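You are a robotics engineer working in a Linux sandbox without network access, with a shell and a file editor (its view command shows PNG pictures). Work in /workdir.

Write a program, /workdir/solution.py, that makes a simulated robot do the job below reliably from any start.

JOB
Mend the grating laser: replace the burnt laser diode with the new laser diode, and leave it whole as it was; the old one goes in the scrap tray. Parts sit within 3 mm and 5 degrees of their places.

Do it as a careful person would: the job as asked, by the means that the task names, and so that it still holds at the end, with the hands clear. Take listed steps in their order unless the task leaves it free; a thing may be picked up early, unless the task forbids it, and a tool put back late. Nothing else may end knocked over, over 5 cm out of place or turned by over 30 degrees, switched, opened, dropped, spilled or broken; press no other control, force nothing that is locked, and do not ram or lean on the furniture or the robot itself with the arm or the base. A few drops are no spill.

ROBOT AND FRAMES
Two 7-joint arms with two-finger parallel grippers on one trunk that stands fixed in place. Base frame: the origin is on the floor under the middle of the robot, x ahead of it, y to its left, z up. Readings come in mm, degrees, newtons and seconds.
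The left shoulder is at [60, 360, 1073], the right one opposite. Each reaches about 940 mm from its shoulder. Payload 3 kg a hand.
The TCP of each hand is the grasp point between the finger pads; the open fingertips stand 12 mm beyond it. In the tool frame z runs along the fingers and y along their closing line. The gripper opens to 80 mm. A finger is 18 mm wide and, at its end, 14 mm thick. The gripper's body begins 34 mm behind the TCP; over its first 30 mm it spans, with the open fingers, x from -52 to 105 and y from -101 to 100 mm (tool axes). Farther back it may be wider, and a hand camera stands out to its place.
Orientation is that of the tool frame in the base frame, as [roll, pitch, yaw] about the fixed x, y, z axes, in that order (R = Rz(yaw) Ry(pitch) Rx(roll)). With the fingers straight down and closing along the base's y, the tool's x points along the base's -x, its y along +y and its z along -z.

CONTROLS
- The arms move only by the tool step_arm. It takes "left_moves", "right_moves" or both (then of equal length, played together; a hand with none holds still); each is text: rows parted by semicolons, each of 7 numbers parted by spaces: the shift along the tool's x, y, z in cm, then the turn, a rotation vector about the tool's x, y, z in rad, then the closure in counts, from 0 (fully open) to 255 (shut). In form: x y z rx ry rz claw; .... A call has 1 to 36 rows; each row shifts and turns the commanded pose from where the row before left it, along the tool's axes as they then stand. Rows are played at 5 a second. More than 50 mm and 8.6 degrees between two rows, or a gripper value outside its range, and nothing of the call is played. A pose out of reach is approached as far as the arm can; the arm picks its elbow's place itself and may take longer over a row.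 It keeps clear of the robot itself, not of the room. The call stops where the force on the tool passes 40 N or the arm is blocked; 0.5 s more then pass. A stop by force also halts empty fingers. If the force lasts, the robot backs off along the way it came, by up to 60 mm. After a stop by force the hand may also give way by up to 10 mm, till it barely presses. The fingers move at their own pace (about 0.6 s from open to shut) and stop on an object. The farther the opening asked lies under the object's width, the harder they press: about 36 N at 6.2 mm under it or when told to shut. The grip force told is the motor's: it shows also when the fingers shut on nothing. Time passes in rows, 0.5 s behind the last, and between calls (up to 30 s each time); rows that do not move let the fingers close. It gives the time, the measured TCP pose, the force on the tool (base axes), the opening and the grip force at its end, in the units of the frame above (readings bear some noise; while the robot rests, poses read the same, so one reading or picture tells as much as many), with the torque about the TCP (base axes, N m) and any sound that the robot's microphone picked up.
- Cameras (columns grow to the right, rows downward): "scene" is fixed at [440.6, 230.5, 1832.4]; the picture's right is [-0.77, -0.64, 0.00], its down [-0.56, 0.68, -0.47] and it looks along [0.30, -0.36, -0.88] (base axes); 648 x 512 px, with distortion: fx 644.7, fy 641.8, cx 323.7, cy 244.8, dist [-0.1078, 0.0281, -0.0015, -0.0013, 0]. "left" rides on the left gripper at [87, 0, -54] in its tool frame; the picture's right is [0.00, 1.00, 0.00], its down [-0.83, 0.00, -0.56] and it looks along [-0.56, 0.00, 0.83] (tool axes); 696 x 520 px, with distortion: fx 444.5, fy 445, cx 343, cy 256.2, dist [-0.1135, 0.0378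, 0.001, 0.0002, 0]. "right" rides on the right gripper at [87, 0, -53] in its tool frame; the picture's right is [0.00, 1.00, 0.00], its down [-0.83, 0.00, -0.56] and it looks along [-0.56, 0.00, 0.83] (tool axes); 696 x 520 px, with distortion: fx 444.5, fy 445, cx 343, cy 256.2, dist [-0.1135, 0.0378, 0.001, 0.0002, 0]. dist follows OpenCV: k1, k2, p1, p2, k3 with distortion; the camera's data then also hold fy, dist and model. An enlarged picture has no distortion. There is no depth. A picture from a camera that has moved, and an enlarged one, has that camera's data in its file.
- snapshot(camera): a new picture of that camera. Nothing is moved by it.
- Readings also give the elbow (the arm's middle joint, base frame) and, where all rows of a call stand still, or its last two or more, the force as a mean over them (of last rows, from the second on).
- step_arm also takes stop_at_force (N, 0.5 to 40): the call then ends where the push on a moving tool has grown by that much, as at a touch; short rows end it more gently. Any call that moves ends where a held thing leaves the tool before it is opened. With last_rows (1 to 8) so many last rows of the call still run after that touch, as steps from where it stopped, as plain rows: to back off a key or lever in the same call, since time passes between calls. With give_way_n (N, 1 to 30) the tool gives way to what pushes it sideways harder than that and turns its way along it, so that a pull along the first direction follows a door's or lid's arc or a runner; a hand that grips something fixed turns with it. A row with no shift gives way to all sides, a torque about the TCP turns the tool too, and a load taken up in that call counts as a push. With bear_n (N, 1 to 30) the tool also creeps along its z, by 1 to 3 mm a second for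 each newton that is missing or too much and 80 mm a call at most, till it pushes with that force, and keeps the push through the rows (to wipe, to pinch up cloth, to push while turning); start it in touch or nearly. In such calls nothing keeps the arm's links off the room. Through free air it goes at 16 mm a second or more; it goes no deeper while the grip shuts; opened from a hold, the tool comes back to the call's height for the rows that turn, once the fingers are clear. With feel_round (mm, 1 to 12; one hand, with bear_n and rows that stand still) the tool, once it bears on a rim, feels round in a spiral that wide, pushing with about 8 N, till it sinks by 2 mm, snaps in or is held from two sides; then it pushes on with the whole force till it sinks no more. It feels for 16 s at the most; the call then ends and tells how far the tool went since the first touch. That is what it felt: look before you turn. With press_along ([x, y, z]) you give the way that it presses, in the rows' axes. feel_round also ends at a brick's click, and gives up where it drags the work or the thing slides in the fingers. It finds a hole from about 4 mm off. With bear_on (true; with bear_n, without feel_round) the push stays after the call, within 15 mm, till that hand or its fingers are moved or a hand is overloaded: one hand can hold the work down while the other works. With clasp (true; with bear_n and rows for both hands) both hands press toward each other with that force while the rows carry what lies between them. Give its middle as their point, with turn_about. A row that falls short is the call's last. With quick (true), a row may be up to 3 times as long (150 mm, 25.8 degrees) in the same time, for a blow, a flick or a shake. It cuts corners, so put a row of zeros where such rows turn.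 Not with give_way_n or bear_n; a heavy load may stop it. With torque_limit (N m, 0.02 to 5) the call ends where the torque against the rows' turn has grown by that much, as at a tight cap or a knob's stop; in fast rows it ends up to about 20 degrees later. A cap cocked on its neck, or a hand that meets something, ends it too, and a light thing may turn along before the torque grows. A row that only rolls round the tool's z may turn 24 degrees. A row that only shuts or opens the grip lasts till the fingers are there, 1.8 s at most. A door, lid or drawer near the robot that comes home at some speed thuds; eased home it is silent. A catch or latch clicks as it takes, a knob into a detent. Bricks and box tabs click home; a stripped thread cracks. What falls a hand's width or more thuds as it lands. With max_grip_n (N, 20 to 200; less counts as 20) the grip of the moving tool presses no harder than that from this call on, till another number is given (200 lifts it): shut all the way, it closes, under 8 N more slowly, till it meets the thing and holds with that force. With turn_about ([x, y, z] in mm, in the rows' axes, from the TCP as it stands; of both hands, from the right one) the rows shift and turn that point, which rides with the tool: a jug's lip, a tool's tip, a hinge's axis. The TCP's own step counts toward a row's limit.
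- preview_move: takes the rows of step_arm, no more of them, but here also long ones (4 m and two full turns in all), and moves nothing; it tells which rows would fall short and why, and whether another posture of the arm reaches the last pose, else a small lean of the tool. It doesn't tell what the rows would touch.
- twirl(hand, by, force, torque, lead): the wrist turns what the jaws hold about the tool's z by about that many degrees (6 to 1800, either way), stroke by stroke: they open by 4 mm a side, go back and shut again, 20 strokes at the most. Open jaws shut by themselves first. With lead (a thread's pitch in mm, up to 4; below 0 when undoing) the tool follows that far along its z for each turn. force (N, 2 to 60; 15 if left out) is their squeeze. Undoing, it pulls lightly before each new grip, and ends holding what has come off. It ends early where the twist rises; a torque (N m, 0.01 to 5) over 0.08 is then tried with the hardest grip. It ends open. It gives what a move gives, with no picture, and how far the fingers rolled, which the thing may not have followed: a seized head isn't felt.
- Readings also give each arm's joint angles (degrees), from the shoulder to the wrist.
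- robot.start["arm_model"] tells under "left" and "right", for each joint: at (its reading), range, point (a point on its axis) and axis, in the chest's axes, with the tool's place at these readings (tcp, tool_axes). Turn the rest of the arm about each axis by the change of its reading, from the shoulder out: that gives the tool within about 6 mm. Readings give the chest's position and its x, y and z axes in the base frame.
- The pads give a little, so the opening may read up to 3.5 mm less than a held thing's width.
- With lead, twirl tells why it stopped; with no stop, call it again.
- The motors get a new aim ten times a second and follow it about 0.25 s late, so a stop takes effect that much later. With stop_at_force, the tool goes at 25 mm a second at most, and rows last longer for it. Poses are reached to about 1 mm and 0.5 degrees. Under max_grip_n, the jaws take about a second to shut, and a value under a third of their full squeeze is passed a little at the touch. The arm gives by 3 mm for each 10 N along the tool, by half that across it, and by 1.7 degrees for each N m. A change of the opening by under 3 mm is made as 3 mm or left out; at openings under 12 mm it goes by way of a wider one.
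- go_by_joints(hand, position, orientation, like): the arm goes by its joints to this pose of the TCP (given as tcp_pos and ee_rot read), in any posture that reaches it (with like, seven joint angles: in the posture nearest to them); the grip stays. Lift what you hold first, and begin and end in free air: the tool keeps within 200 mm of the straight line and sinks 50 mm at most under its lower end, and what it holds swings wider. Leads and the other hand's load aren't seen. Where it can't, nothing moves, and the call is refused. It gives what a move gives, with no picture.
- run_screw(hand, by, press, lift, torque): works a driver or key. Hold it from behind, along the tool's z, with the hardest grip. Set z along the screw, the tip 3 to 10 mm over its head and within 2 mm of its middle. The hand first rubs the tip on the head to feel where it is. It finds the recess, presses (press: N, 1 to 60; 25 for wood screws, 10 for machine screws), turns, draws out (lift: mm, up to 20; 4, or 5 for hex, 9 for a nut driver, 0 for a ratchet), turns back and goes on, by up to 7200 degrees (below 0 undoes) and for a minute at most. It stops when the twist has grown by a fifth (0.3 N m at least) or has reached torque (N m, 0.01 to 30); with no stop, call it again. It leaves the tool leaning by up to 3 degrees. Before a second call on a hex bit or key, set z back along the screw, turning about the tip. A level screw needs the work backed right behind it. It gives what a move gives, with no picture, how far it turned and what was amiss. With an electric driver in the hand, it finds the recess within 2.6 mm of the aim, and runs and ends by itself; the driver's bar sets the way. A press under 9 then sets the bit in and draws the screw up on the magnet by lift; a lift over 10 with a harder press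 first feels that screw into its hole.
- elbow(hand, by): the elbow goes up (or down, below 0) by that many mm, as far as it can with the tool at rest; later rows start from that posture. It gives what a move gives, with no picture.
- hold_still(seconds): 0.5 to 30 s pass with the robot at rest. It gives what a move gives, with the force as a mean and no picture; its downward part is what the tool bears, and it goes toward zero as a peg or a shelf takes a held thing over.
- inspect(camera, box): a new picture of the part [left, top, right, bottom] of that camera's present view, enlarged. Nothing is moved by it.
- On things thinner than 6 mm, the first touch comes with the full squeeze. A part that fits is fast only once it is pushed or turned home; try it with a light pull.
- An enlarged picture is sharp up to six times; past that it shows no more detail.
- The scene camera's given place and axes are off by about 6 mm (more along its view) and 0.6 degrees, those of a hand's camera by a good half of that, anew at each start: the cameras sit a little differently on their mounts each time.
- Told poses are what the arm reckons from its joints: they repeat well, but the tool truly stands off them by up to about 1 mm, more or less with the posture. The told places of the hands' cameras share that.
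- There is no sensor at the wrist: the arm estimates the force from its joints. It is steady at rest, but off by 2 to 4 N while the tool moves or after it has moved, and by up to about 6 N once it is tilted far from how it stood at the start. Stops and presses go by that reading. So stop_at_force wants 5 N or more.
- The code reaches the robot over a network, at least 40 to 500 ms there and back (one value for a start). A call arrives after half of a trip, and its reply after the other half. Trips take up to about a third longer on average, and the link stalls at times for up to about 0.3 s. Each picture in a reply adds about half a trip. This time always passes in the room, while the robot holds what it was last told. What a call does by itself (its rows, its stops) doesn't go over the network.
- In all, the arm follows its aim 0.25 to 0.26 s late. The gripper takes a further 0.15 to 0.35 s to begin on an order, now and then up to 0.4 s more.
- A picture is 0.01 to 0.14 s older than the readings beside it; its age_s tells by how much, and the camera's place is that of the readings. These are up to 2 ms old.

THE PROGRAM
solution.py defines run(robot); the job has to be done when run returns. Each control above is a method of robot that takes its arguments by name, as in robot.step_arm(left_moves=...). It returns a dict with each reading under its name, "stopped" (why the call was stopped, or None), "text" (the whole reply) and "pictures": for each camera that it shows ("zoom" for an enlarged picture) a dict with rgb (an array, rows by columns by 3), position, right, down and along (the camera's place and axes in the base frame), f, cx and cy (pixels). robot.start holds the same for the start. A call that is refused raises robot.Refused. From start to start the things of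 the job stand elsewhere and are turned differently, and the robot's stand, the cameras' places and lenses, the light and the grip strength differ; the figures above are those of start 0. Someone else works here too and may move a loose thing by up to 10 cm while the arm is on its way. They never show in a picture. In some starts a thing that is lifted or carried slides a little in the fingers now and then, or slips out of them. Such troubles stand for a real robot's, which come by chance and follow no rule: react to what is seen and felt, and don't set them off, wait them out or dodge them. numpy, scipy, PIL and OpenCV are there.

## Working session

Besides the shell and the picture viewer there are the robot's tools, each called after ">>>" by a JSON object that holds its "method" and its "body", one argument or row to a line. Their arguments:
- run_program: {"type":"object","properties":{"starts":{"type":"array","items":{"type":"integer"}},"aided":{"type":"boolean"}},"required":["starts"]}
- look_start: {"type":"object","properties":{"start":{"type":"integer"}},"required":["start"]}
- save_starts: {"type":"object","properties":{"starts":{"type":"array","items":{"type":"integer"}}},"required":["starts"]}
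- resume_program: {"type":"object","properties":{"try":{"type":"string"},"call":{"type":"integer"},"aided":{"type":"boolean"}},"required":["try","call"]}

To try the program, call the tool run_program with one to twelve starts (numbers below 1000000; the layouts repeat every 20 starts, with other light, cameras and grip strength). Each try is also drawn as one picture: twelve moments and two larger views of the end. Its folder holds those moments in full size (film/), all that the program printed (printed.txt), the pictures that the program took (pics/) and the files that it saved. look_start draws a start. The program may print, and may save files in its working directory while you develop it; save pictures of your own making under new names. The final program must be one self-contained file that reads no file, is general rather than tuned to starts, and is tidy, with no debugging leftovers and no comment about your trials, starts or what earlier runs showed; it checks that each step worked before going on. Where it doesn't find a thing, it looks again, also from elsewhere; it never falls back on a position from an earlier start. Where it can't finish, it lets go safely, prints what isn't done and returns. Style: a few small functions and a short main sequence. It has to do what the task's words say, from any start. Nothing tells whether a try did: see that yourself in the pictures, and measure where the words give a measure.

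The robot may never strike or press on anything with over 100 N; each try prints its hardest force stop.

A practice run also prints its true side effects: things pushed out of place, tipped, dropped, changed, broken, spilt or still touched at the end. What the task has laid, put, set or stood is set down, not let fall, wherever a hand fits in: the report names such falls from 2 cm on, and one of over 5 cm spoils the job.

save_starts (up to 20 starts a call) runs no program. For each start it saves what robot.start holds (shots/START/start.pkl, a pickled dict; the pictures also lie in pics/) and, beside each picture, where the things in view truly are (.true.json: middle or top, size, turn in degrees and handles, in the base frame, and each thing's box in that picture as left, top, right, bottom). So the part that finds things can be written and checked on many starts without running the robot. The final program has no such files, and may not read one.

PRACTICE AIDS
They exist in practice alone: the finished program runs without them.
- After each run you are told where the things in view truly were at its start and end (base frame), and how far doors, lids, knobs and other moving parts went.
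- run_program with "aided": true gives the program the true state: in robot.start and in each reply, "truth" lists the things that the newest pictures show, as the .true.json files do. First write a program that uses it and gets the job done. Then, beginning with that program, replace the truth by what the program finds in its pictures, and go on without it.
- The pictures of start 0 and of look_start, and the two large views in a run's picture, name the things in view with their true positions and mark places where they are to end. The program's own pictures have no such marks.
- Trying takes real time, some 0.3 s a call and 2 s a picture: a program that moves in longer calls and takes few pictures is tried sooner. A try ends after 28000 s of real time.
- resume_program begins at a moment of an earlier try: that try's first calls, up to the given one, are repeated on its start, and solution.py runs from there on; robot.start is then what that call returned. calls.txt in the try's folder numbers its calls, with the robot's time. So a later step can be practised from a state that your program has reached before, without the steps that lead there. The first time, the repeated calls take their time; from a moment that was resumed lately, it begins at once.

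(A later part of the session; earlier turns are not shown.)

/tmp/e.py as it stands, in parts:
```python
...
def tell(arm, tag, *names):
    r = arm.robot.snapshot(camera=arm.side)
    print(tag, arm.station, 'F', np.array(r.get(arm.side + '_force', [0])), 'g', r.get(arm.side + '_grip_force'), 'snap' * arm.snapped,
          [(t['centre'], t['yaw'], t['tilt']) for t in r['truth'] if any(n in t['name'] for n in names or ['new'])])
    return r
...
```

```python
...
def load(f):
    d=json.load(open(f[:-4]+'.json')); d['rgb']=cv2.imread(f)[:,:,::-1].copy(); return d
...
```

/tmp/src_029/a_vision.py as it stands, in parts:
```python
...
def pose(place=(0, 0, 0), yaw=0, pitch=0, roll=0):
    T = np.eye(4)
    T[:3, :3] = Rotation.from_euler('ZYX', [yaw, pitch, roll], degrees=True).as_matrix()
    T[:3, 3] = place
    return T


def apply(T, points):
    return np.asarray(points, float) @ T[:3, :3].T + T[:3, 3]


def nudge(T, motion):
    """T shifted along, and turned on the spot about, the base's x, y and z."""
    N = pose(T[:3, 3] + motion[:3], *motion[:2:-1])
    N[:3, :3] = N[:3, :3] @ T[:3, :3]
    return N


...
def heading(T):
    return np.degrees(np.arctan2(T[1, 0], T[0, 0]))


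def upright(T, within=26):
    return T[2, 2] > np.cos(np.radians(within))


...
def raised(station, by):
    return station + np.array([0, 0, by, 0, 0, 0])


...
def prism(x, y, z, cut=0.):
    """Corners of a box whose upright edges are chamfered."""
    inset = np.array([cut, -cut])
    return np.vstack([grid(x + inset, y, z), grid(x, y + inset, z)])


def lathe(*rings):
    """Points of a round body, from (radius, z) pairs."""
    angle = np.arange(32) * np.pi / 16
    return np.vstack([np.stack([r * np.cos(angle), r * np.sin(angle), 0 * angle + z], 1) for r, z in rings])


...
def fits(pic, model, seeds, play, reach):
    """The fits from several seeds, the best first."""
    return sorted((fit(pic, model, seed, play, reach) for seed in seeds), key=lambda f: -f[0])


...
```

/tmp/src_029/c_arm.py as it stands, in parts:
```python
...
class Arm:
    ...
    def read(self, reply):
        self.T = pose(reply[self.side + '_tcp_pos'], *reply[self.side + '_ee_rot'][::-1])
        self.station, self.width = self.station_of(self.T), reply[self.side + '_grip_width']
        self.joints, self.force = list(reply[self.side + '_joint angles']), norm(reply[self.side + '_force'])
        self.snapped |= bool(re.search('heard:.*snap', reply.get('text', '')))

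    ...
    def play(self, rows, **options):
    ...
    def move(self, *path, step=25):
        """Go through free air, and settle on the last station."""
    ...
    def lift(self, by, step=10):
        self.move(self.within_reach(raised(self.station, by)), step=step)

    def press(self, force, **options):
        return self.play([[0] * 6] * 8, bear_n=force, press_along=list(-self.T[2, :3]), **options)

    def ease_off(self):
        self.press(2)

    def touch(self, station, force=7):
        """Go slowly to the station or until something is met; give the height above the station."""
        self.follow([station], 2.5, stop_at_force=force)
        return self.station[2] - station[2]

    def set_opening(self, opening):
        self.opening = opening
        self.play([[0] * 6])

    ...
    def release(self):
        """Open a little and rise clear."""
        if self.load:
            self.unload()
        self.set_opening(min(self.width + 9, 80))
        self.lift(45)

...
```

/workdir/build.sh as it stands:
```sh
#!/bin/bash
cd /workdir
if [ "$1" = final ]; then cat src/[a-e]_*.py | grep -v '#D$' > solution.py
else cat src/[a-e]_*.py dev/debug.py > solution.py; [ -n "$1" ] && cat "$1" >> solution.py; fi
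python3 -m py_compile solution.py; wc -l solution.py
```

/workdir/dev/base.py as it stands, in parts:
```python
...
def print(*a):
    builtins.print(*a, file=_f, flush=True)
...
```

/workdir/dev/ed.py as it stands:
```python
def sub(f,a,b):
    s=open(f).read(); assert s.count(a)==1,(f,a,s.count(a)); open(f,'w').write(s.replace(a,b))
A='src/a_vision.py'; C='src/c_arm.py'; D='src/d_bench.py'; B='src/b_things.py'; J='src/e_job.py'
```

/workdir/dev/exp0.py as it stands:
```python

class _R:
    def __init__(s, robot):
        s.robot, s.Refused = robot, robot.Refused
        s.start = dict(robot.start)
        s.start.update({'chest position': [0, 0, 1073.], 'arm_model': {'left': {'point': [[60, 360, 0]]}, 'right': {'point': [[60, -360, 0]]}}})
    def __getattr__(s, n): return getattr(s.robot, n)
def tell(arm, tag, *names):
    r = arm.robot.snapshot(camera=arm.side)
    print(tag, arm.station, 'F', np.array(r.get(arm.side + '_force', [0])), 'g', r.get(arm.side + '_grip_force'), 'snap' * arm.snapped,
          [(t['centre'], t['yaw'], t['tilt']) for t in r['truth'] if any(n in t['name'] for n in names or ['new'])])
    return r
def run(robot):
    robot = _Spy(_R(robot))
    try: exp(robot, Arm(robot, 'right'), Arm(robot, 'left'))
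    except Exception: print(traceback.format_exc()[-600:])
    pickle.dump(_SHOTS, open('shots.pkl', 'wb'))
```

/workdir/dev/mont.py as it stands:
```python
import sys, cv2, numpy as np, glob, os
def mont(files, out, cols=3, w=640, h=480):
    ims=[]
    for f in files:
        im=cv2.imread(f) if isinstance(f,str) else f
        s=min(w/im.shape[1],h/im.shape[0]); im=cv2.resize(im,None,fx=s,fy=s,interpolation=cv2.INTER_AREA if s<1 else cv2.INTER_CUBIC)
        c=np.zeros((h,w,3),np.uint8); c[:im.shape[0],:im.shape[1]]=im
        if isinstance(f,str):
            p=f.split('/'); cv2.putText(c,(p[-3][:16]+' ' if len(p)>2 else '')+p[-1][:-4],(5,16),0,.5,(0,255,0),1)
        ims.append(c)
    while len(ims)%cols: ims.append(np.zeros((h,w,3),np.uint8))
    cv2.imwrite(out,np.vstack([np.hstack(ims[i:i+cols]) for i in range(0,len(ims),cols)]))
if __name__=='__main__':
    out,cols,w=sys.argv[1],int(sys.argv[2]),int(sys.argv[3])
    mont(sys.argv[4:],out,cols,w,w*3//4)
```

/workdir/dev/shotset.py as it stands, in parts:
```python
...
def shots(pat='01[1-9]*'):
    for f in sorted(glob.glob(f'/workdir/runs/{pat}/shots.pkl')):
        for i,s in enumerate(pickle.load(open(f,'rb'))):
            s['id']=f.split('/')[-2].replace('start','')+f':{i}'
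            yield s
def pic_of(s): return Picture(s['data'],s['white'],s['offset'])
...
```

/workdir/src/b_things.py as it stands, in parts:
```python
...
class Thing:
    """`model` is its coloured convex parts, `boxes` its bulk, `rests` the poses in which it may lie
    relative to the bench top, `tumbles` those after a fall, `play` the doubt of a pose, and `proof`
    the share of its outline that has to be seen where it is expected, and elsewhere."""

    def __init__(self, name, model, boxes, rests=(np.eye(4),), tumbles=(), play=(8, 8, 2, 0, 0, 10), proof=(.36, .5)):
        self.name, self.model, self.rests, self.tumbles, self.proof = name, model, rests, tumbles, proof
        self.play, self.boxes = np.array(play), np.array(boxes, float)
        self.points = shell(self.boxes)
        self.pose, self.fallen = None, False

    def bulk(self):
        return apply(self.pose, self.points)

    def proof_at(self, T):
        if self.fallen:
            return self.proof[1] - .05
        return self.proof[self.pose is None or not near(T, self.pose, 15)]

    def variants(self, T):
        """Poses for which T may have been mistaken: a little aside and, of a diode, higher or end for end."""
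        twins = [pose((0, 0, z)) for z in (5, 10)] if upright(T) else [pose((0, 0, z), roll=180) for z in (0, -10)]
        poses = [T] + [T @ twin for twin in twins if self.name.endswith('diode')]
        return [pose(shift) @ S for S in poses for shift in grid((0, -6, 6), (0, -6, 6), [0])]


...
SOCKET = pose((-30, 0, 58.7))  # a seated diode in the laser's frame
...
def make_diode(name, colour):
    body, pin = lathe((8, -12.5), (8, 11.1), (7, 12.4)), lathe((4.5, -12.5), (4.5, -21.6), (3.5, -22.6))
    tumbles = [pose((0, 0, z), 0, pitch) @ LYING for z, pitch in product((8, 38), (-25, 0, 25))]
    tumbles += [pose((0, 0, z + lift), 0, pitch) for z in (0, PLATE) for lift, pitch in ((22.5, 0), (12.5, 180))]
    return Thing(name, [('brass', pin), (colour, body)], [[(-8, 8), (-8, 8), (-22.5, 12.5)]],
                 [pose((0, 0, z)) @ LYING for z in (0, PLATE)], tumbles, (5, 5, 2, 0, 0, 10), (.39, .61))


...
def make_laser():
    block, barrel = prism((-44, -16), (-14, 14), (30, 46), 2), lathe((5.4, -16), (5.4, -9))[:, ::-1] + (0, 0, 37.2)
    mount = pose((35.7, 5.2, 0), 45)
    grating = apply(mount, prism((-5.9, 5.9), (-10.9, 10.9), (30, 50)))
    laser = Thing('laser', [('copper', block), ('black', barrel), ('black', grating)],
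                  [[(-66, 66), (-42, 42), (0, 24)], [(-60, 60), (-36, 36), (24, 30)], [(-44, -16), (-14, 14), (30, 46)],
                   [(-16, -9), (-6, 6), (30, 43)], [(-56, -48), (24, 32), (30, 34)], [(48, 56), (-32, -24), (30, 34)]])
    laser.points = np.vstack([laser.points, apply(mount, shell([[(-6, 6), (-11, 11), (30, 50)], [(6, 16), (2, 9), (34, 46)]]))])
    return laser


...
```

>>> {"method": "resume_program", "body": {
  "try": "032_start119",
  "call": 110,
  "aided": true
}}

```text
start 119: the program ran to its end; ended at 187 s after 5 calls; force stops 0; side effects: ecdl diode is still touched; picture: runs/036_start119/film.png
truly, at the start (base frame, mm): grating laser middle [769.0, 84.0, 895.0], turned -90.0 degrees; laser hood middle [767.0, 85.0, 932.0], turned -90.0 degrees; new laser diode middle [657.0, 166.0, 878.0], turned -102.0 degrees; ecdl scrap top [581.0, 82.0, 874.0], turned 170.0 degrees; white lint-free cloth middle [732.0, -148.0, 871.0], its own corners [[615.0, -279.0, 874.0], [854.0, -267.0, 871.0], [844.0, -25.0, 871.0], [605.0, -37.0, 871.0]], 100% lying open; ball driver middle [647.0, 363.0, 881.0], turned 80.0 degrees; diode holder middle [590.0, 168.0, 879.0], turned -90.0 degrees; scrap tray middle [581.0, 82.0, 881.0], turned 170.0 degrees; laser leaflet middle [980.0, -48.0, 1003.0], turned -89.0 degrees; cap middle [970.0, 350.0, 999.0], turned 0.0 degrees; top tool cabinet drawer middle [732.0, -90.0, 744.0], slid to 0.0 (shut 0.0, open 445.0); lab bottle middle [970.0, 350.0, 938.0], turned 0.0 degrees
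truly, at the end (base frame, mm): grating laser middle [769.0, 84.0, 895.0], turned -90.0 degrees; laser hood middle [766.0, -146.0, 909.0], turned -89.0 degrees; new laser diode middle [662.0, 167.0, 898.0], turned -52.0 degrees; burnt laser diode middle [580.0, 86.0, 882.0], turned -4.0 degrees; diode holder middle [590.0, 168.0, 879.0], turned -90.0 degrees; scrap tray middle [581.0, 82.0, 881.0], turned 170.0 degrees; ball driver middle [647.0, 363.0, 881.0], turned 80.0 degrees; top tool cabinet drawer middle [732.0, -90.0, 744.0], slid to 0.0 (shut 0.0, open 445.0); white lint-free cloth middle [731.0, -148.0, 871.0], its own corners [[615.0, -279.0, 874.0], [854.0, -267.0, 871.0], [844.0, -25.0, 871.0], [605.0, -37.0, 871.0]], 100% lying open; lab bottle middle [970.0, 350.0, 938.0], turned 0.0 degrees; cap middle [970.0, 350.0, 999.0], turned 0.0 degrees; laser leaflet middle [980.0, -48.0, 1003.0], turned -89.0 degrees; second tool cabinet drawer middle [732.0, -90.0, 609.0], slid to 0.0 (shut 0.0, open 445.0); top optics cabinet drawer middle [732.0, 550.0, 744.0], slid to 0.0 (shut 0.0, open 445.0)
truly, parts that move: top tool cabinet drawer slides from 0 (shut) to 445 (open) mm: 0 at the start, 0 to 0 on the way, 0 at the end; second tool cabinet drawer slides from 0 (shut) to 445 (open) mm: 0 at the start, 0 to 0 on the way, 0 at the end; top optics cabinet drawer slides from 0 (shut) to 445 (open) mm: 0 at the start, 0 to 0 on the way, 0 at the end
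13.6 37.2
now [652.3 167.3 902.7 -11.5  -0.3   0.1] F [0] g None  [([662.0, 167.0, 883.0], -52.0, 68), ([590.0, 168.0, 879.0], -90.0, 0)]
13.6 37.1
now [652.3 167.3 902.7 -11.5  -0.3   0.1] F [0] g None  [([662.0, 167.0, 883.0], -52.0, 68), ([590.0, 168.0, 879.0], -90.0, 0)]
13.6 37.4 None
now [652.2 167.6 918.1 -11.5  -0.3   0.2] F [0] g None  [([662.0, 167.0, 898.0], -52.0, 68), ([590.0, 168.0, 879.0], -90.0, 0)]
```

```bash
cd /workdir && cat > /tmp/e1.py <<'EOF'
def exp(robot, r, l):
    l.opening = 0
    print(robot.start['left_grip_width'], robot.start['left_grip_force'])
    tell(l, 'now', 'new', 'grating')
    for f in (10, 16, 20, 24, 27):
        x = l.press(f); print(f, x['left_force'], x['stopped'], x['left_wrist_torque'])
        tell(l, 'pressed', 'new', 'grating')
        if l.snapped: break
    l.ease_off(); tell(l, 'eased', 'new')
    l.release(); tell(l, 'released', 'new')
    if not l.snapped:
        top = np.array([770, 39, 941 + 12 + 10, -60, 0, 0.])
        l.move(raised(l.station, 20)); l.set_opening(0); l.move(raised(top, 30), top)
        print(l.touch(raised(top, -15)))
        for f in (10, 15, 20, 25, 30):
            x = l.press(f); print(f, x['left_force'], x['stopped'])
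            tell(l, 'top', 'new')
            if l.snapped: break
        l.ease_off(); l.lift(40); tell(l, 'end', 'new')
EOF
cat dev/exp0.py /tmp/e1.py > /tmp/e.py; ./build.sh /tmp/e.py; grep -h "pushed" runs/0{26,27,28,30,32}_start*/debug.txt | awk '{print $3}' | sort | uniq -c; grep -B1 "pushed" runs/0{26,27,28,30,32}_start*/debug.txt | grep -v '^--' | paste - - | sed -E 's/runs.(0[0-9]+_start[0-9]+).*F \[([^]]*)\].*pushed/\1 F \2/' | cut -c1-110
```

```text
1280 solution.py
      9 False
     31 True
026_start40 F  0.7 -2.3 26.5 True [ 0.2 -0.2  0.6 -0.1  1.1  0.3] 
026_start41 F -8.3 -0.9 26.5 True [-0.   0.7  1.   0.5  0.7 -0.6] 
026_start42 F -2.5 -4.  24.6 True [ 0.1  0.1 -1.2 -0.7  0.9  0.7] 
026_start44 F -6.4  1.1 26.8 True [ 0.4 -0.3 -0.3 -0.8  0.8  0.9] 
026_start45 F -0.6 -0.8 26.6 True [ 0.9  1.1 -0.5  0.8  1.1 -0.9] 
026_start46 F -5.6  2.3 25.  True [ 0.4  0.3 -1.7 -0.5  0.7  0.4] 
027_start47 F  0.  -7.  26.7 False [ 0.4  2.4  4.2  0.7  1.1 -0.7] 
027_start47 F  5.7  2.9 27.2 True [-1.6 -1.5 -1.2 -0.3 -0.6  0.3] 
027_start48 F -0.3  0.7 26.5 True [ 0.4  0.1  0.2 -0.8  0.9  0.9] 
027_start50 F -5.9 -2.5 24.2 True [ 0.4 -0.4 -0.3 -0.4  0.7  0.5] 
027_start51 F -3.9 -0.5 26.5 True [-0.3  0.4  0.5  0.4  1.5 -0.6] 
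027_start52 F -4.5  0.3 27.1 True [-0.8  0.4 -0.5  0.7  1.1 -0.5] 
027_start53 F -9.1 -0.2 26.2 True [ 0.1 -0.5 -0.1 -0.4  0.5  0.3] 
028_start43 F -15.6   7.2  27.2 True [-0.4 -0.3 -0.2 -0.6  0.5  0.6] 
028_start49 F -8.2  1.  26.2 True [-0.   0.5  1.9 -0.6  0.8  0.5] 
028_start54 F -10.7   1.5  26.4 False [-0.1 -0.1  3.6 -0.5  1.   0.8] 
028_start54 F -4.9 -2.5 26.4 True [ 0.   1.1 -1.  -0.6  0.1  0.3] 
028_start55 F -4.5  2.2 25.8 True [-0.4 -0.   0.1 -0.3  0.4  0.3] 
028_start56 F -5.3  0.8 26.8 False [ 0.4 -0.1  4.  -0.8  0.9  0.6] 
028_start56 F  1.5 -1.9 26.3 True [-0.3  1.4 -0.1  0.4  0.3 -0.1] 
028_start57 F  2.8 -0.4 19.5 True [ 0.5 -0.5  0.6 -0.5  0.5  0.8] 
028_start58 F -9.4 -5.8 24.9 True [-0.1  0.   0.4 -0.9  0.7  0.6] 
028_start59 F -8.1  4.3 26.3 True [ 0.5 -0.5  0.3 -1.1  0.8  1.2] 
030_start62 F -0.5 -4.4 23.5 True [ 0.6 -0.1 -1.9 -0.6  1.2  0.5] 
032_start109 F -2.7 -7.3 25.8 True [-0.4 -0.1  0.  -0.4  0.8  0.4] 
032_start110 F -3.5  2.1 25.6 True [ 0.5  0.2 -0.3 -0.6  0.9  0.5] 
032_start111 F -3.9 -4.3 23.7 False [ 0.3 -0.6 -1.  -0.6  1.2  0.7] 
032_start111 F  1.7 -2.4 -0.3 False [ 0.1 -0.3 -3.  -0.6 -0.1  0.3] 
032_start111 F -6.4  1.7 26.8 False [-0.  -0.2 -3.  -0.3  0.5  0.5] 
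032_start112 F -6.3  2.6 26.3 False [ 1.3  1.1  3.3  0.6  1.2 -0.4] 
032_start112 F  0.5  9.7 27.  True [-0.7 -0.9 -1.1  0.6  0.3 -0.1] 
032_start114 F -0.6  0.8 24.3 True [ 0.9 -0.3 -1.9 -0.9  0.7  0.8] 
032_start115 F -11.3   1.6  25.6 True [ 0.  -0.7 -1.4 -0.7  0.7  0.4] 
032_start116 F  0.  -2.3 26.4 True [ 0.5 -0.4  0.1 -0.4  0.6  0.4] 
032_start117 F -6.   2.  27.4 True [ 0.5  0.2  0.2 -0.7  1.   0.8] 
032_start119 F -3.6 -1.9 27.2 True [-0.3 -0.3  0.  -0.8  1.   0.4] 
032_start122 F -5.  -3.4 25.3 True [-0.3 -0.2 -0.5 -0.8  1.1  1.3] 
032_start138 F -7.1 -3.2 27.  False [-0.3  0.5  1.9 -0.6  0.7  0.7] 
032_start138 F -5.5 -4.8 26.4 False [-0.3  0.7  1.8  0.2 -0.  -0.1] 
032_start138 F -9.2 -3.5 26.9 True [-0.5  0.8  0.4  0.2  0.4 -0.1] 
```

>>> {"method": "resume_program", "body": {
  "try": "032_start111",
  "call": 130,
  "aided": true
}}

```text
start 111: the program ran to its end; ended at 284 s after 35 calls; force stops 0; side effects: none; picture: runs/037_start111/film.png
truly, at the start (base frame, mm): grating laser middle [766.0, 10.0, 895.0], turned -97.0 degrees; laser hood middle [765.0, 10.0, 932.0], turned -97.0 degrees; new laser diode middle [656.0, 16.0, 878.0], turned -22.0 degrees; ecdl scrap top [573.0, 30.0, 874.0], turned 140.0 degrees; ball driver middle [647.0, 313.0, 881.0], turned 80.0 degrees; diode holder middle [590.0, 118.0, 879.0], turned -90.0 degrees; scrap tray middle [573.0, 30.0, 881.0], turned 140.0 degrees; white lint-free cloth middle [732.0, -198.0, 871.0], its own corners [[615.0, -329.0, 874.0], [854.0, -317.0, 871.0], [844.0, -75.0, 871.0], [605.0, -87.0, 871.0]], 100% lying open
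truly, at the end (base frame, mm): grating laser middle [766.0, 10.0, 895.0], turned -97.0 degrees; laser hood middle [764.0, -200.0, 909.0], turned -97.0 degrees; new laser diode middle [770.0, 39.0, 926.0], turned 140.0 degrees; burnt laser diode middle [572.0, 30.0, 882.0], turned -177.0 degrees; ecdl scrap top [573.0, 30.0, 874.0], turned 140.0 degrees; diode holder middle [590.0, 118.0, 879.0], turned -90.0 degrees; scrap tray middle [573.0, 30.0, 881.0], turned 140.0 degrees; laser leaflet middle [969.0, -86.0, 1003.0], turned -94.0 degrees; white lint-free cloth middle [732.0, -198.0, 871.0], its own corners [[615.0, -329.0, 874.0], [854.0, -317.0, 871.0], [844.0, -75.0, 871.0], [605.0, -87.0, 871.0]], 100% lying open; ball driver middle [647.0, 313.0, 881.0], turned 80.0 degrees; top tool cabinet drawer middle [732.0, -140.0, 744.0], slid to 0.0 (shut 0.0, open 445.0); cap middle [970.0, 300.0, 999.0], turned 0.0 degrees; lab bottle middle [970.0, 300.0, 938.0], turned 0.0 degrees; second tool cabinet drawer middle [732.0, -140.0, 609.0], slid to 0.0 (shut 0.0, open 445.0)
truly, parts that move: top tool cabinet drawer slides from 0 (shut) to 445 (open) mm: 0 at the start, 0 to 0 on the way, 0 at the end; second tool cabinet drawer slides from 0 (shut) to 445 (open) mm: 0 at the start, 0 to 0 on the way, 0 at the end; third tool cabinet drawer slides from 0 (shut) to 445 (open) mm: 0 at the start, 0 to 0 on the way, 0 at the end
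14.9 35.2
now [765.1  45.9 940.  -60.8  49.7  -0.3] F [0] g None  [([766.0, 10.0, 895.0], -97.0, 0), ([770.0, 39.0, 930.0], 140.0, 2)]
10 [1.3, -2.9, 10.1] None [-0.36, 0.25, -0.14]
pressed [765.2  46.  938.9 -61.   50.2   0. ] F [0] g None  [([766.0, 10.0, 895.0], -97.0, 0), ([770.0, 39.0, 929.0], 140.0, 2)]
16 [-1.1, -3.0, 16.1] None [-0.44, 0.18, -0.02]
pressed [765.2  45.9 938.3 -61.2  50.4   0.2] F [0] g None  [([766.0, 10.0, 895.0], -97.0, 0), ([770.0, 39.0, 928.0], 140.0, 2)]
20 [-1.3, -2.1, 19.5] None [-0.42, 0.19, -0.1]
pressed [765.3  46.  937.8 -61.3  50.5   0.3] F [0] g None  [([766.0, 10.0, 895.0], -97.0, 0), ([770.0, 39.0, 928.0], 140.0, 2)]
24 [-2.1, -2.6, 21.6] None [-0.52, 0.22, -0.17]
pressed [765.2  46.1 934.  -61.3  50.6   0.2] F [0] g None  [([766.0, 10.0, 895.0], -97.0, 0), ([770.0, 39.0, 927.0], 140.0, 3)]
27 [-3.4, -3.1, 27.5] None [-0.43, 0.24, -0.05]
pressed [765.4  45.6 930.8 -61.3  50.7   0.2] F [0] g None  [([766.0, 10.0, 895.0], -97.0, 0), ([770.0, 39.0, 926.0], 140.0, 3)]
eased [765.5  45.5 930.9 -60.9  50.   -0.2] F [0] g None  [([770.0, 39.0, 926.0], 140.0, 4)]
released [766.   45.5 975.9 -61.3  49.8   0.4] F [0] g None  [([770.0, 39.0, 926.0], 140.0, 4)]
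8.399999999999977
10 [-4.4, 1.3, 10.3] None
top [769.8  39.4 956.4 -60.1   0.4   0.1] F [0] g None  [([770.0, 39.0, 926.0], 140.0, 3)]
15 [-6.3, 2.1, 15.0] None
top [770.   39.5 956.3 -60.1   0.4   0.1] F [0] g None  [([770.0, 39.0, 926.0], 140.0, 4)]
20 [-6.5, 4.1, 20.3] None
top [770.2  39.5 956.3 -60.1   0.5   0.2] F [0] g None  [([770.0, 39.0, 926.0], 140.0, 4)]
25 [-7.9, 4.7, 25.0] None
top [770.3  39.4 956.2 -60.1   0.6   0.2] F [0] g None  [([770.0, 39.0, 926.0], 140.0, 4)]
30 [-9.4, 5.4, 29.2] None
top [770.3  39.4 956.2 -60.1   0.6   0.3] F [0] g None  [([770.0, 39.0, 926.0], 140.0, 4)]
end [770.   39.  996.7 -60.1   0.2  -0.1] F [0] g None  [([770.0, 39.0, 926.0], 140.0, 4)]
```

```bash
cd /workdir && cat > /tmp/e1.py <<'EOF'
def exp(robot, r, l):
    l.opening = 0
    base = l.station.copy()
    x = l.press(16); print(x['left_force'])
    tell(l, 'pressed', 'new')
    for a in (0, 90, 180, 270, 0, 90, 180, 270):
        d = 1.0 * np.array([np.cos(np.radians(a)), np.sin(np.radians(a))])
        st = l.station.copy(); st[:2] = base[:2] + d
        rows = l.rows([st]) + [[0] * 6] * 3
        x = l.play(rows, bear_n=18, press_along=list(-l.T[2, :3])); print(a, x['left_force'], x['stopped'], end=' ')
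        tell(l, 'w', 'new')
        if l.snapped: break
    l.ease_off(); l.release(); tell(l, 'released', 'new')
EOF
cat dev/exp0.py /tmp/e1.py > /tmp/e.py; ./build.sh /tmp/e.py
```

```text
1274 solution.py
```

>>> {"method": "resume_program", "body": {
  "try": "032_start111",
  "call": 130,
  "aided": true
}}

```text
start 111: the program ran to its end; ended at 261 s after 23 calls; force stops 0; side effects: none; picture: runs/038_start111/film.png
truly, at the start (base frame, mm): grating laser middle [766.0, 10.0, 895.0], turned -97.0 degrees; laser hood middle [765.0, 10.0, 932.0], turned -97.0 degrees; new laser diode middle [656.0, 16.0, 878.0], turned -22.0 degrees; ecdl scrap top [573.0, 30.0, 874.0], turned 140.0 degrees; ball driver middle [647.0, 313.0, 881.0], turned 80.0 degrees; diode holder middle [590.0, 118.0, 879.0], turned -90.0 degrees; scrap tray middle [573.0, 30.0, 881.0], turned 140.0 degrees; white lint-free cloth middle [732.0, -198.0, 871.0], its own corners [[615.0, -329.0, 874.0], [854.0, -317.0, 871.0], [844.0, -75.0, 871.0], [605.0, -87.0, 871.0]], 100% lying open
truly, at the end (base frame, mm): grating laser middle [766.0, 10.0, 895.0], turned -97.0 degrees; laser hood middle [764.0, -200.0, 909.0], turned -97.0 degrees; new laser diode middle [770.0, 39.0, 928.0], turned 140.0 degrees; burnt laser diode middle [572.0, 30.0, 882.0], turned -177.0 degrees; ecdl scrap top [573.0, 30.0, 874.0], turned 140.0 degrees; diode holder middle [590.0, 118.0, 879.0], turned -90.0 degrees; scrap tray middle [573.0, 30.0, 881.0], turned 140.0 degrees; laser leaflet middle [969.0, -86.0, 1003.0], turned -94.0 degrees; white lint-free cloth middle [732.0, -198.0, 871.0], its own corners [[615.0, -329.0, 874.0], [854.0, -317.0, 871.0],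 [844.0, -75.0, 871.0], [605.0, -87.0, 871.0]], 100% lying open; top tool cabinet drawer middle [732.0, -140.0, 744.0], slid to 0.0 (shut 0.0, open 445.0); cap middle [970.0, 300.0, 999.0], turned 0.0 degrees; lab bottle middle [970.0, 300.0, 938.0], turned 0.0 degrees; second tool cabinet drawer middle [732.0, -140.0, 609.0], slid to 0.0 (shut 0.0, open 445.0)
truly, parts that move: top tool cabinet drawer slides from 0 (shut) to 445 (open) mm: 0 at the start, 0 to 0 on the way, 0 at the end; second tool cabinet drawer slides from 0 (shut) to 445 (open) mm: 0 at the start, 0 to 0 on the way, 0 at the end
[-0.5, -2.8, 15.0]
pressed [765.4  46.  938.2 -61.2  50.4   0.2] F [0] g None  [([770.0, 39.0, 928.0], 140.0, 2)]
0 [-5.2, -1.9, 18.3] None w [765.8  45.9 937.9 -61.1  50.4  -0. ] F [0] g None  [([770.0, 39.0, 928.0], 140.0, 3)]
90 [-0.5, -4.9, 17.1] None w [765.6  45.9 937.7 -61.4  50.6   0.3] F [0] g None  [([770.0, 39.0, 928.0], 140.0, 3)]
180 [1.0, -4.4, 17.3] None w [764.9  46.5 937.4 -61.4  50.6   0.5] F [0] g None  [([770.0, 39.0, 928.0], 140.0, 1)]
270 [-0.7, -2.0, 17.5] None w [765.   46.4 937.4 -61.3  50.4   0.5] F [0] g None  [([770.0, 39.0, 928.0], 140.0, 1)]
0 [-3.1, -0.8, 17.4] None w [765.4  46.  937.1 -61.2  50.4   0.3] F [0] g None  [([770.0, 39.0, 928.0], 140.0, 2)]
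90 [-2.3, -2.4, 19.2] None w [765.4  46.  937.1 -61.3  50.5   0.4] F [0] g None  [([770.0, 39.0, 928.0], 140.0, 2)]
180 [1.4, -2.9, 18.2] None w [765.1  46.  936.9 -61.4  50.6   0.6] F [0] g None  [([770.0, 39.0, 928.0], 140.0, 2)]
270 [0.1, -0.4, 18.6] None w [764.9  45.9 937.1 -61.4  50.5   0.6] F [0] g None  [([770.0, 39.0, 928.0], 140.0, 2)]
released [764.8  45.7 981.5 -60.8  50.    0.1] F [0] g None  [([770.0, 39.0, 928.0], 140.0, 2)]
```

```bash
cd /workdir && cat > /tmp/e1.py <<'EOF'
def exp(robot, r, l):
    l.opening = 0
    x = l.press(16); l.ease_off(); l.release(); tell(l, 'released', 'new')
    top = np.array([769.7, 39.5, 941 + 12 + 12, -60, 0, 0.])
    l.move(raised(l.station, 20)); l.set_opening(0); l.move(raised(top, 30), top)
    print(l.touch(raised(top, -15)))
    l.press(20)
    for i in range(12):
        x = l.play([[0, 0, .08, 0, 0, 0], [0] * 6, [0] * 6]); print(x['left_force'], (x['stopped'] or '')[:80], end=' ')
        tell(l, 'top', 'new')
        if l.snapped or x['stopped']: break
    l.ease_off(); l.lift(40); tell(l, 'end', 'new')
EOF
cat dev/exp0.py /tmp/e1.py > /tmp/e.py; ./build.sh /tmp/e.py
```

```text
1273 solution.py
```

>>> {"method": "resume_program", "body": {
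  "try": "032_start111",
  "call": 130,
  "aided": true
}}

```text
start 111: the program ran to its end; ended at 281 s after 39 calls; force stops 0; side effects: none; picture: runs/039_start111/film.png
truly, at the start (base frame, mm): grating laser middle [766.0, 10.0, 895.0], turned -97.0 degrees; laser hood middle [765.0, 10.0, 932.0], turned -97.0 degrees; new laser diode middle [656.0, 16.0, 878.0], turned -22.0 degrees; ecdl scrap top [573.0, 30.0, 874.0], turned 140.0 degrees; ball driver middle [647.0, 313.0, 881.0], turned 80.0 degrees; diode holder middle [590.0, 118.0, 879.0], turned -90.0 degrees; scrap tray middle [573.0, 30.0, 881.0], turned 140.0 degrees; white lint-free cloth middle [732.0, -198.0, 871.0], its own corners [[615.0, -329.0, 874.0], [854.0, -317.0, 871.0], [844.0, -75.0, 871.0], [605.0, -87.0, 871.0]], 100% lying open
truly, at the end (base frame, mm): grating laser middle [766.0, 10.0, 895.0], turned -97.0 degrees; laser hood middle [764.0, -200.0, 909.0], turned -97.0 degrees; new laser diode middle [770.0, 39.0, 927.0], turned 140.0 degrees; burnt laser diode middle [572.0, 30.0, 882.0], turned -177.0 degrees; ecdl scrap top [573.0, 30.0, 874.0], turned 140.0 degrees; diode holder middle [590.0, 118.0, 879.0], turned -90.0 degrees; scrap tray middle [573.0, 30.0, 881.0], turned 140.0 degrees; laser leaflet middle [969.0, -86.0, 1003.0], turned -94.0 degrees; white lint-free cloth middle [732.0, -198.0, 871.0], its own corners [[615.0, -329.0, 874.0], [854.0, -317.0, 871.0], [844.0, -75.0, 871.0], [605.0, -87.0, 871.0]], 100% lying open; ball driver middle [647.0, 313.0, 881.0], turned 80.0 degrees; top tool cabinet drawer middle [732.0, -140.0, 744.0], slid to 0.0 (shut 0.0, open 445.0); cap middle [970.0, 300.0, 999.0], turned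 0.0 degrees; lab bottle middle [970.0, 300.0, 938.0], turned 0.0 degrees; second tool cabinet drawer middle [732.0, -140.0, 609.0], slid to 0.0 (shut 0.0, open 445.0)
truly, parts that move: top tool cabinet drawer slides from 0 (shut) to 445 (open) mm: 0 at the start, 0 to 0 on the way, 0 at the end; second tool cabinet drawer slides from 0 (shut) to 445 (open) mm: 0 at the start, 0 to 0 on the way, 0 at the end
released [765.5  46.1 983.1 -60.9  50.   -0.1] F [0] g None  [([770.0, 39.0, 928.0], 140.0, 2)]
8.5
[-3.1, 2.2, 20.8]  top [770.1  39.6 958.1 -60.1   0.2   0.4] F [0] g None  [([770.0, 39.0, 928.0], 140.0, 3)]
[-2.7, 2.1, 22.1]  top [770.3  39.5 958.  -60.1   0.2   0.4] F [0] g None  [([770.0, 39.0, 928.0], 140.0, 3)]
[-3.0, 2.4, 22.3]  top [770.3  39.5 958.  -60.1   0.2   0.4] F [0] g None  [([770.0, 39.0, 928.0], 140.0, 3)]
[-3.2, 2.5, 23.3]  top [770.3  39.5 958.  -60.1   0.3   0.4] F [0] g None  [([770.0, 39.0, 928.0], 140.0, 3)]
[-3.9, 2.5, 24.9]  top [770.3  39.6 957.9 -60.1   0.3   0.4] F [0] g None  [([770.0, 39.0, 928.0], 140.0, 3)]
[-4.2, 2.8, 26.2]  top [770.3  39.6 957.8 -60.1   0.3   0.4] F [0] g None  [([771.0, 39.0, 928.0], 140.0, 3)]
[-4.0, 2.8, 26.2]  top [770.3  39.6 957.8 -60.1   0.3   0.4] F [0] g None  [([771.0, 39.0, 928.0], 140.0, 3)]
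[-4.5, 3.0, 27.7]  top [770.4  39.6 957.8 -60.1   0.3   0.4] F [0] g None  [([771.0, 39.0, 927.0], 140.0, 3)]
[-5.2, 3.2, 29.4]  top [770.5  39.6 957.7 -60.1   0.4   0.5] F [0] g None  [([771.0, 39.0, 927.0], 140.0, 4)]
[-5.5, 3.6, 30.9]  top [770.5  39.6 957.7 -60.1   0.4   0.5] F [0] g None  [([771.0, 39.0, 927.0], 140.0, 4)]
[-5.3, 3.5, 30.7]  top [770.5  39.6 957.7 -60.1   0.4   0.5] F [0] g None  [([771.0, 39.0, 927.0], 140.0, 4)]
[-5.8, 3.8, 32.2]  top [770.6  39.5 957.6 -60.1   0.4   0.5] F [0] g None  [([771.0, 39.0, 927.0], 140.0, 4)]
end [769.9  39.5 997.  -60.1  -0.2   0.1] F [0] g None  [([770.0, 39.0, 927.0], 140.0, 2)]
```

```bash
cd /workdir && cat > /tmp/e1.py <<'EOF'
def exp(robot, r, l):
    l.opening = 0
    x = l.press(16); l.ease_off(); l.release(); tell(l, 'released', 'new')
    top = np.array([769.7, 39.5, 941 + 12 + 12, -60, 0, 0.])
    l.move(raised(l.station, 20)); l.set_opening(0); l.move(raised(top, 30), top)
    print(l.touch(raised(top, -15)))
    l.press(30)
    prev = np.zeros(2)
    for rad in (1, 2, 3):
      for a in (0, 90, 180, 270):
        d = rad * np.array([np.cos(np.radians(a)), np.sin(np.radians(a))])
        x = l.play([[*(d - prev) / 10, 0, 0, 0, 0]] + [[0] * 6] * 3, bear_n=30); prev = d
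        print(rad, a, x['left_force'], (x['stopped'] or '')[:80], end=' ')
        tell(l, 'top', 'new')
        if l.snapped or x['stopped']: break
      if l.snapped or x['stopped']: break
    l.ease_off(); l.lift(40); tell(l, 'end', 'new', 'grating')
EOF
cat dev/exp0.py /tmp/e1.py > /tmp/e.py; ./build.sh /tmp/e.py
```

```text
1278 solution.py
```

>>> {"method": "resume_program", "body": {
  "try": "032_start111",
  "call": 130,
  "aided": true
}}

```text
start 111: the program ran to its end; ended at 265 s after 17 calls; force stops 0; side effects: none; picture: runs/040_start111/film.png
truly, at the start (base frame, mm): grating laser middle [766.0, 10.0, 895.0], turned -97.0 degrees; laser hood middle [765.0, 10.0, 932.0], turned -97.0 degrees; new laser diode middle [656.0, 16.0, 878.0], turned -22.0 degrees; ecdl scrap top [573.0, 30.0, 874.0], turned 140.0 degrees; ball driver middle [647.0, 313.0, 881.0], turned 80.0 degrees; diode holder middle [590.0, 118.0, 879.0], turned -90.0 degrees; scrap tray middle [573.0, 30.0, 881.0], turned 140.0 degrees; white lint-free cloth middle [732.0, -198.0, 871.0], its own corners [[615.0, -329.0, 874.0], [854.0, -317.0, 871.0], [844.0, -75.0, 871.0], [605.0, -87.0, 871.0]], 100% lying open
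truly, at the end (base frame, mm): grating laser middle [766.0, 10.0, 895.0], turned -97.0 degrees; laser hood middle [764.0, -200.0, 909.0], turned -97.0 degrees; new laser diode middle [770.0, 39.0, 924.0], turned 140.0 degrees; burnt laser diode middle [572.0, 30.0, 882.0], turned -177.0 degrees; ecdl scrap top [573.0, 30.0, 874.0], turned 140.0 degrees; diode holder middle [590.0, 118.0, 879.0], turned -90.0 degrees; scrap tray middle [573.0, 30.0, 881.0], turned 140.0 degrees; laser leaflet middle [969.0, -86.0, 1003.0], turned -94.0 degrees; white lint-free cloth middle [732.0, -198.0, 871.0], its own corners [[615.0, -329.0, 874.0], [854.0, -317.0, 871.0], [844.0, -75.0, 871.0], [605.0, -87.0, 871.0]], 100% lying open; ball driver middle [647.0, 313.0, 881.0], turned 80.0 degrees; top tool cabinet drawer middle [732.0, -140.0, 744.0], slid to 0.0 (shut 0.0, open 445.0); cap middle [970.0, 300.0, 999.0], turned 0.0 degrees; lab bottle middle [970.0, 300.0, 938.0], turned 0.0 degrees; second tool cabinet drawer middle [732.0, -140.0, 609.0], slid to 0.0 (shut 0.0, open 445.0)
truly, parts that move: top tool cabinet drawer slides from 0 (shut) to 445 (open) mm: 0 at the start, 0 to 0 on the way, 0 at the end; second tool cabinet drawer slides from 0 (shut) to 445 (open) mm: 0 at the start, 0 to 0 on the way, 0 at the end
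released [765.5  46.1 983.1 -60.9  50.   -0.1] F [0] g None  [([770.0, 39.0, 928.0], 140.0, 2)]
8.5
1 0 [-9.8, 6.9, 29.4]  top [769.7  40.3 953.7 -60.1   0.4   0.3] F [0] g None snap [([770.0, 39.0, 924.0], 140.0, 1)]
end [770.4  40.7 993.7 -60.1  -0.   -0. ] F [0] g None snap [([766.0, 10.0, 895.0], -97.0, 0), ([770.0, 39.0, 924.0], 140.0, 1)]
```

```bash
cd /workdir && cat dev/shotset.py | head -40; cat dev/vis.py | head -20; ls runs/*/shots.pkl | wc -l; du -sh runs; df -h /workdir | tail -1
```

```text
exec(open('/workdir/dev/vis.py').read())
np.set_printoptions(precision=1)
MID={'hood': [0, 0, 38.5], 'laser': [0, 0, 25], 'scrap tray': [0, 0, 11], 'diode holder': [0, 0, 9]}
def things(): return {t.name:t for t in (make_hood(),make_laser(),make_tray(),make_holder(),make_diode('burnt diode','black'),make_diode('new diode','brass'))}
def shots(pat='01[1-9]*'):
    for f in sorted(glob.glob(f'/workdir/runs/{pat}/shots.pkl')):
        for i,s in enumerate(pickle.load(open(f,'rb'))):
            s['id']=f.split('/')[-2].replace('start','')+f':{i}'
            yield s
def pic_of(s): return Picture(s['data'],s['white'],s['offset'])
def err(s,T): return apply(T,MID.get(s['name'],[0,0,-5]))-s['truth']['centre']
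import sys, pickle, glob, json, time
for _f in sorted(glob.glob('/workdir/src/[a-e]_*.py')): exec(open(_f).read())
sys.path.insert(0,'/workdir/dev')
from mont import mont
np.set_printoptions(precision=2,suppress=True,linewidth=200)
def draw(pic,model,T,crop=None,up=1,gain=1.3,reach=3,im=None):
    if im is None:
        im=np.clip(pic.rgb[:,:,::-1]*gain,0,255).astype(np.uint8).copy()
        im=cv2.resize(im,None,fx=up,fy=up,interpolation=cv2.INTER_CUBIC)
    f=lambda q:tuple(np.round((q+.5)*up-.5).astype(int))
    allp=[]
    for c,own,n in outline(pic,model,T):
        for q in pic.project(apply(T,own)): cv2.circle(im,f(q),1,(0,255,0),-1); allp.append(f(q))
    if reach:
      for row in match(pic,model,T,reach)[0]: cv2.circle(im,f(row[3:5]),1,(255,0,255),-1)
    if crop and allp:
        a=np.maximum(np.min(allp,0)-crop,0); b=np.max(allp,0)+crop; im=im[a[1]:b[1],a[0]:b[0]]
    return im
def thing(r,name):
    for x in r['truth']:
58
4.2G	runs
/dev/vda        252G  5.6G   76G   7% /
```

```bash
cd /workdir && export OMP_NUM_THREADS=1 OPENBLAS_NUM_THREADS=1; cat > /tmp/las.py <<'EOF'
exec(open('/workdir/dev/shotset.py').read())
S=[s for pat in ('02[678]*','03[02]*') for s in shots(pat) if s['name']=='laser' and s['T'] is not None and s['truth'] and norm(np.array(s['data']['position'])-s['T'][:3,3])<230]
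S=[s for s in S if not (s['id'].startswith('032_110') and int(s['id'].split(':')[1])>57)]
pickle.dump(S,open('/tmp/las.pkl','wb')); print(len(S))
E=[]
for s in S:
    t=s['truth']; Tt=pose([*t['centre'][:2],870],t['yaw'])
    e=apply(s['T'],SOCKET[:3,3])-apply(Tt,SOCKET[:3,3]); E.append(e)
    if norm(e[:2])>2.6 or abs(e[2])>2.5: print(s['id'],s['note'][:60],e)
E=np.array(E); print(E.mean(0),E.std(0))
EOF
python3 /tmp/las.py
```

```text
118
027_51:33 ('look', 'right', 'laser', '0.76 0.76', '[767.2   9.  869.8] [ 0.9 -0.9  2.5]
028_59:35 ('look', 'left', 'laser', '0.29 0.30', '[760.4 143.5 867. ]  [ 2.9  0.6 -3. ]
032_110:34 ('look', 'left', 'laser', '0.48 0.46', '[755.2  11.2 866.6]  [-0.2 -4.8 -3.4]
032_110:40 ('look', 'left', 'laser', '0.48 0.45', '[755.3  11.2 866.5]  [-0.1 -4.8 -3.5]
032_110:48 ('look', 'left', 'laser', '0.51 0.49', '[755.5  10.6 866.1]  [ 0.2 -5.6 -3.9]
032_115:20 ('look', 'left', 'laser', '0.60 0.48', '[778.  -88.8 867.5]  [ 1.2  1.2 -2.5]
032_138:36 ('look', 'right', 'laser', '0.73 0.72', '[ 796.1 -118.2  869 [ 1.8 -2.1 -0.3]
[ 0.1  0.2 -0.6] [0.8 1.1 1.1]
```

```bash
cd /workdir && export OMP_NUM_THREADS=1 OPENBLAS_NUM_THREADS=1; cat > /tmp/las2.py <<'EOF'
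exec(open('/workdir/dev/shotset.py').read())
S=pickle.load(open('/tmp/las.pkl','rb'))
L=make_laser()
top=('copper',prism((-44,-16),(-14,14),(46,),2))
hole=('copper',lathe((4.9,46))+(-30,0,0))
def test(tag,model,play,zs=(0,)):
    rng=np.random.default_rng(1); E=[];Sh=[];bad=[]; t0=time.time()
    for s in S:
        t=s['truth']; Tt=pose([*t['centre'][:2],870],t['yaw']); pic=pic_of(s)
        seed=s['T']
        sh,T=fits(pic,model,[pose((0,0,z))@V for V in L.variants(seed) for z in zs],np.array(play),3)[0]
        e=apply(T,SOCKET[:3,3])-apply(Tt,SOCKET[:3,3]); E.append(e); Sh.append(sh)
        if norm(e[:2])>2.6 or abs(e[2])>2.5: bad.append(f"{s['id']} {sh:.2f} {e}")
    E=np.array(E); print(tag,E.mean(0),E.std(0),'share',np.percentile(Sh,[0,5,50]).round(2).tolist(),f'{time.time()-t0:.0f}s',bad,flush=True)
if sys.argv[1]=='a':
    test('M0',L.model,L.play)
    test('M0z',L.model,L.play,(0,3))
else:
    test('top',L.model+[top],L.play)
    test('top z',L.model+[top],L.play,(0,3))
EOF
python3 /tmp/las2.py a > /tmp/a.txt & python3 /tmp/las2.py b > /tmp/b.txt; wait; cat /tmp/a.txt /tmp/b.txt
```

```text
M0 [ 0.   0.2 -0.9] [0.8 1.1 0.9] share [0.3, 0.4, 0.6] 70s ['028_59:35 0.30 [ 2.9  0.6 -3. ]', '032_110:34 0.45 [-0.2 -4.8 -3.4]', '032_110:40 0.45 [-0.1 -4.8 -3.5]', '032_110:48 0.49 [ 0.2 -5.6 -4. ]', '032_115:20 0.48 [ 1.2  1.2 -2.5]', '032_138:36 0.72 [ 1.7 -2.  -0.2]']
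M0z [ 0.   0.4 -0.8] [0.8 0.9 0.8] share [0.3, 0.4, 0.61] 122s ['028_59:35 0.30 [ 2.9  0.6 -3. ]', '032_110:48 0.49 [ 0.2 -5.6 -4. ]', '032_115:20 0.48 [ 1.2  1.2 -2.5]', '032_138:36 0.72 [ 1.7 -2.  -0.2]']
top [-0.   0.5 -0.8] [0.7 1.2 0.7] share [0.24, 0.5, 0.67] 92s ['028_59:35 0.24 [-0.5 10.7 -3.8]']
top z [-0.1  0.5 -0.7] [0.7 0.7 0.7] share [0.37, 0.5, 0.67] 162s []
```

```bash
cd /workdir && export OMP_NUM_THREADS=1 OPENBLAS_NUM_THREADS=1; cat > /tmp/p.py <<'EOF'
exec(open('dev/ed.py').read())
# ---- things
sub(B, """    relative to the bench top, `tumbles` those after a fall, `play` the doubt of a pose, and `proof`
    the share of its outline that has to be seen where it is expected, and elsewhere.\"\"\"

    def __init__(self, name, model, boxes, rests=(np.eye(4),), tumbles=(), play=(8, 8, 2, 0, 0, 10), proof=(.36, .5)):
        self.name, self.model, self.rests, self.tumbles, self.proof = name, model, rests, tumbles, proof
        self.play, self.boxes = np.array(play), np.array(boxes, float)
""", """    relative to the bench top, `tumbles` those after a fall, `play` the doubt of a pose, `proof` the
    share of its outline that has to be seen where it is expected and elsewhere, and `rises` the
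    heights by which a fit may come out too low.\"\"\"

    def __init__(self, name, model, boxes, rests=(np.eye(4),), tumbles=(), play=(8, 8, 2, 0, 0, 10), proof=(.36, .5), rises=()):
        self.name, self.model, self.rests, self.tumbles, self.proof = name, model, rests, tumbles, proof
        self.play, self.boxes, self.rises = np.array(play), np.array(boxes, float), rises
""")
sub(B, """        \"\"\"Poses for which T may have been mistaken: a little aside and, of a diode, higher or end for end.\"\"\"
        twins = [pose((0, 0, z)) for z in (5, 10)] if upright(T) else [pose((0, 0, z), roll=180) for z in (0, -10)]
        poses = [T] + [T @ twin for twin in twins if self.name.endswith('diode')]
""", """        \"\"\"Poses for which T may have been mistaken: a little aside, higher or, of a diode, end for end.\"\"\"
        poses = [T] + [T @ pose((0, 0, z)) for z in self.rises if upright(T)]
        poses += [T @ pose((0, 0, z), roll=180) for z in (0, -10) if self.name.endswith('diode') and not upright(T)]
""")
sub(B, "tumbles, (5, 5, 2, 0, 0, 10), (.39, .61))", "tumbles, (5, 5, 2, 0, 0, 10), (.39, .61), (5, 10))")
sub(B, """    block, barrel = prism((-44, -16), (-14, 14), (30, 46), 2), lathe((5.4, -16), (5.4, -9))[:, ::-1] + (0, 0, 37.2)
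""", """    block = [('copper', prism((-44, -16), (-14, 14), z, 2)) for z in ((30, 46), (46,))]
    barrel = lathe((5.4, -16), (5.4, -9))[:, ::-1] + (0, 0, 37.2)
""")
sub(B, "[('copper', block), ('black', barrel), ('black', grating)],", "block + [('black', barrel), ('black', grating)],")
sub(B, "[(48, 56), (-32, -24), (30, 34)]])\n", "[(48, 56), (-32, -24), (30, 34)]],\n                  rises=[3])\n")
EOF
python3 /tmp/p.py; cat > /tmp/las3.py <<'EOF'
exec(open('/workdir/dev/shotset.py').read())
import copy
# whole-flow test on raw pictures: search from scratch in lookout pictures of runs, old model against new
new=make_laser(); old=make_laser(); old.model=[old.model[0]]+old.model[2:]; old.rises=()
S=[s for pat in ('02[678]*','032*') for s in shots(pat) if s['name']=='laser' and s['T'] is not None and s['truth'] and norm(np.array(s['data']['position'])-s['T'][:3,3])>230]
S=[s for s in S if not (s['id'].startswith('032_110') and int(s['id'].split(':')[1])>57)][::2]
L=new if sys.argv[1]=='n' else old
E=[];Sh=[];bad=[];rng=np.random.default_rng(0)
for s in S:
    t=s['truth']; Tt=pose([*t['centre'][:2],870],t['yaw']); pic=pic_of(s)
    sh,T=fits(pic,L.model,L.variants(nudge(s['T'],rng.normal(size=6)*(1.5,1.5,1,0,0,1.5))),L.play,3)[0]
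    e=apply(T,SOCKET[:3,3])-apply(Tt,SOCKET[:3,3]); E.append(np.append(e,(heading(T)-t['yaw']+180)%360-180)); Sh.append(sh)
    if norm(e)>8 or sh<.55: bad.append(f"{s['id']} {sh:.2f} {e}")
E=np.array(E); print(sys.argv[1],len(S),E.mean(0),E.std(0),'share',np.percentile(Sh,[0,5,50]).round(2).tolist(),bad)
EOF
python3 /tmp/las3.py o > /tmp/a.txt & python3 /tmp/las3.py n > /tmp/b.txt; wait; cat /tmp/a.txt /tmp/b.txt
```

```text
o 103 [ 1.8  2.  -1.7  0.1] [2.1 1.4 1.6 0.4] share [0.71, 0.72, 0.8] []
n 103 [ 1.6  1.9 -1.6  0. ] [2.1 1.5 1.6 0.4] share [0.72, 0.73, 0.8] []
```

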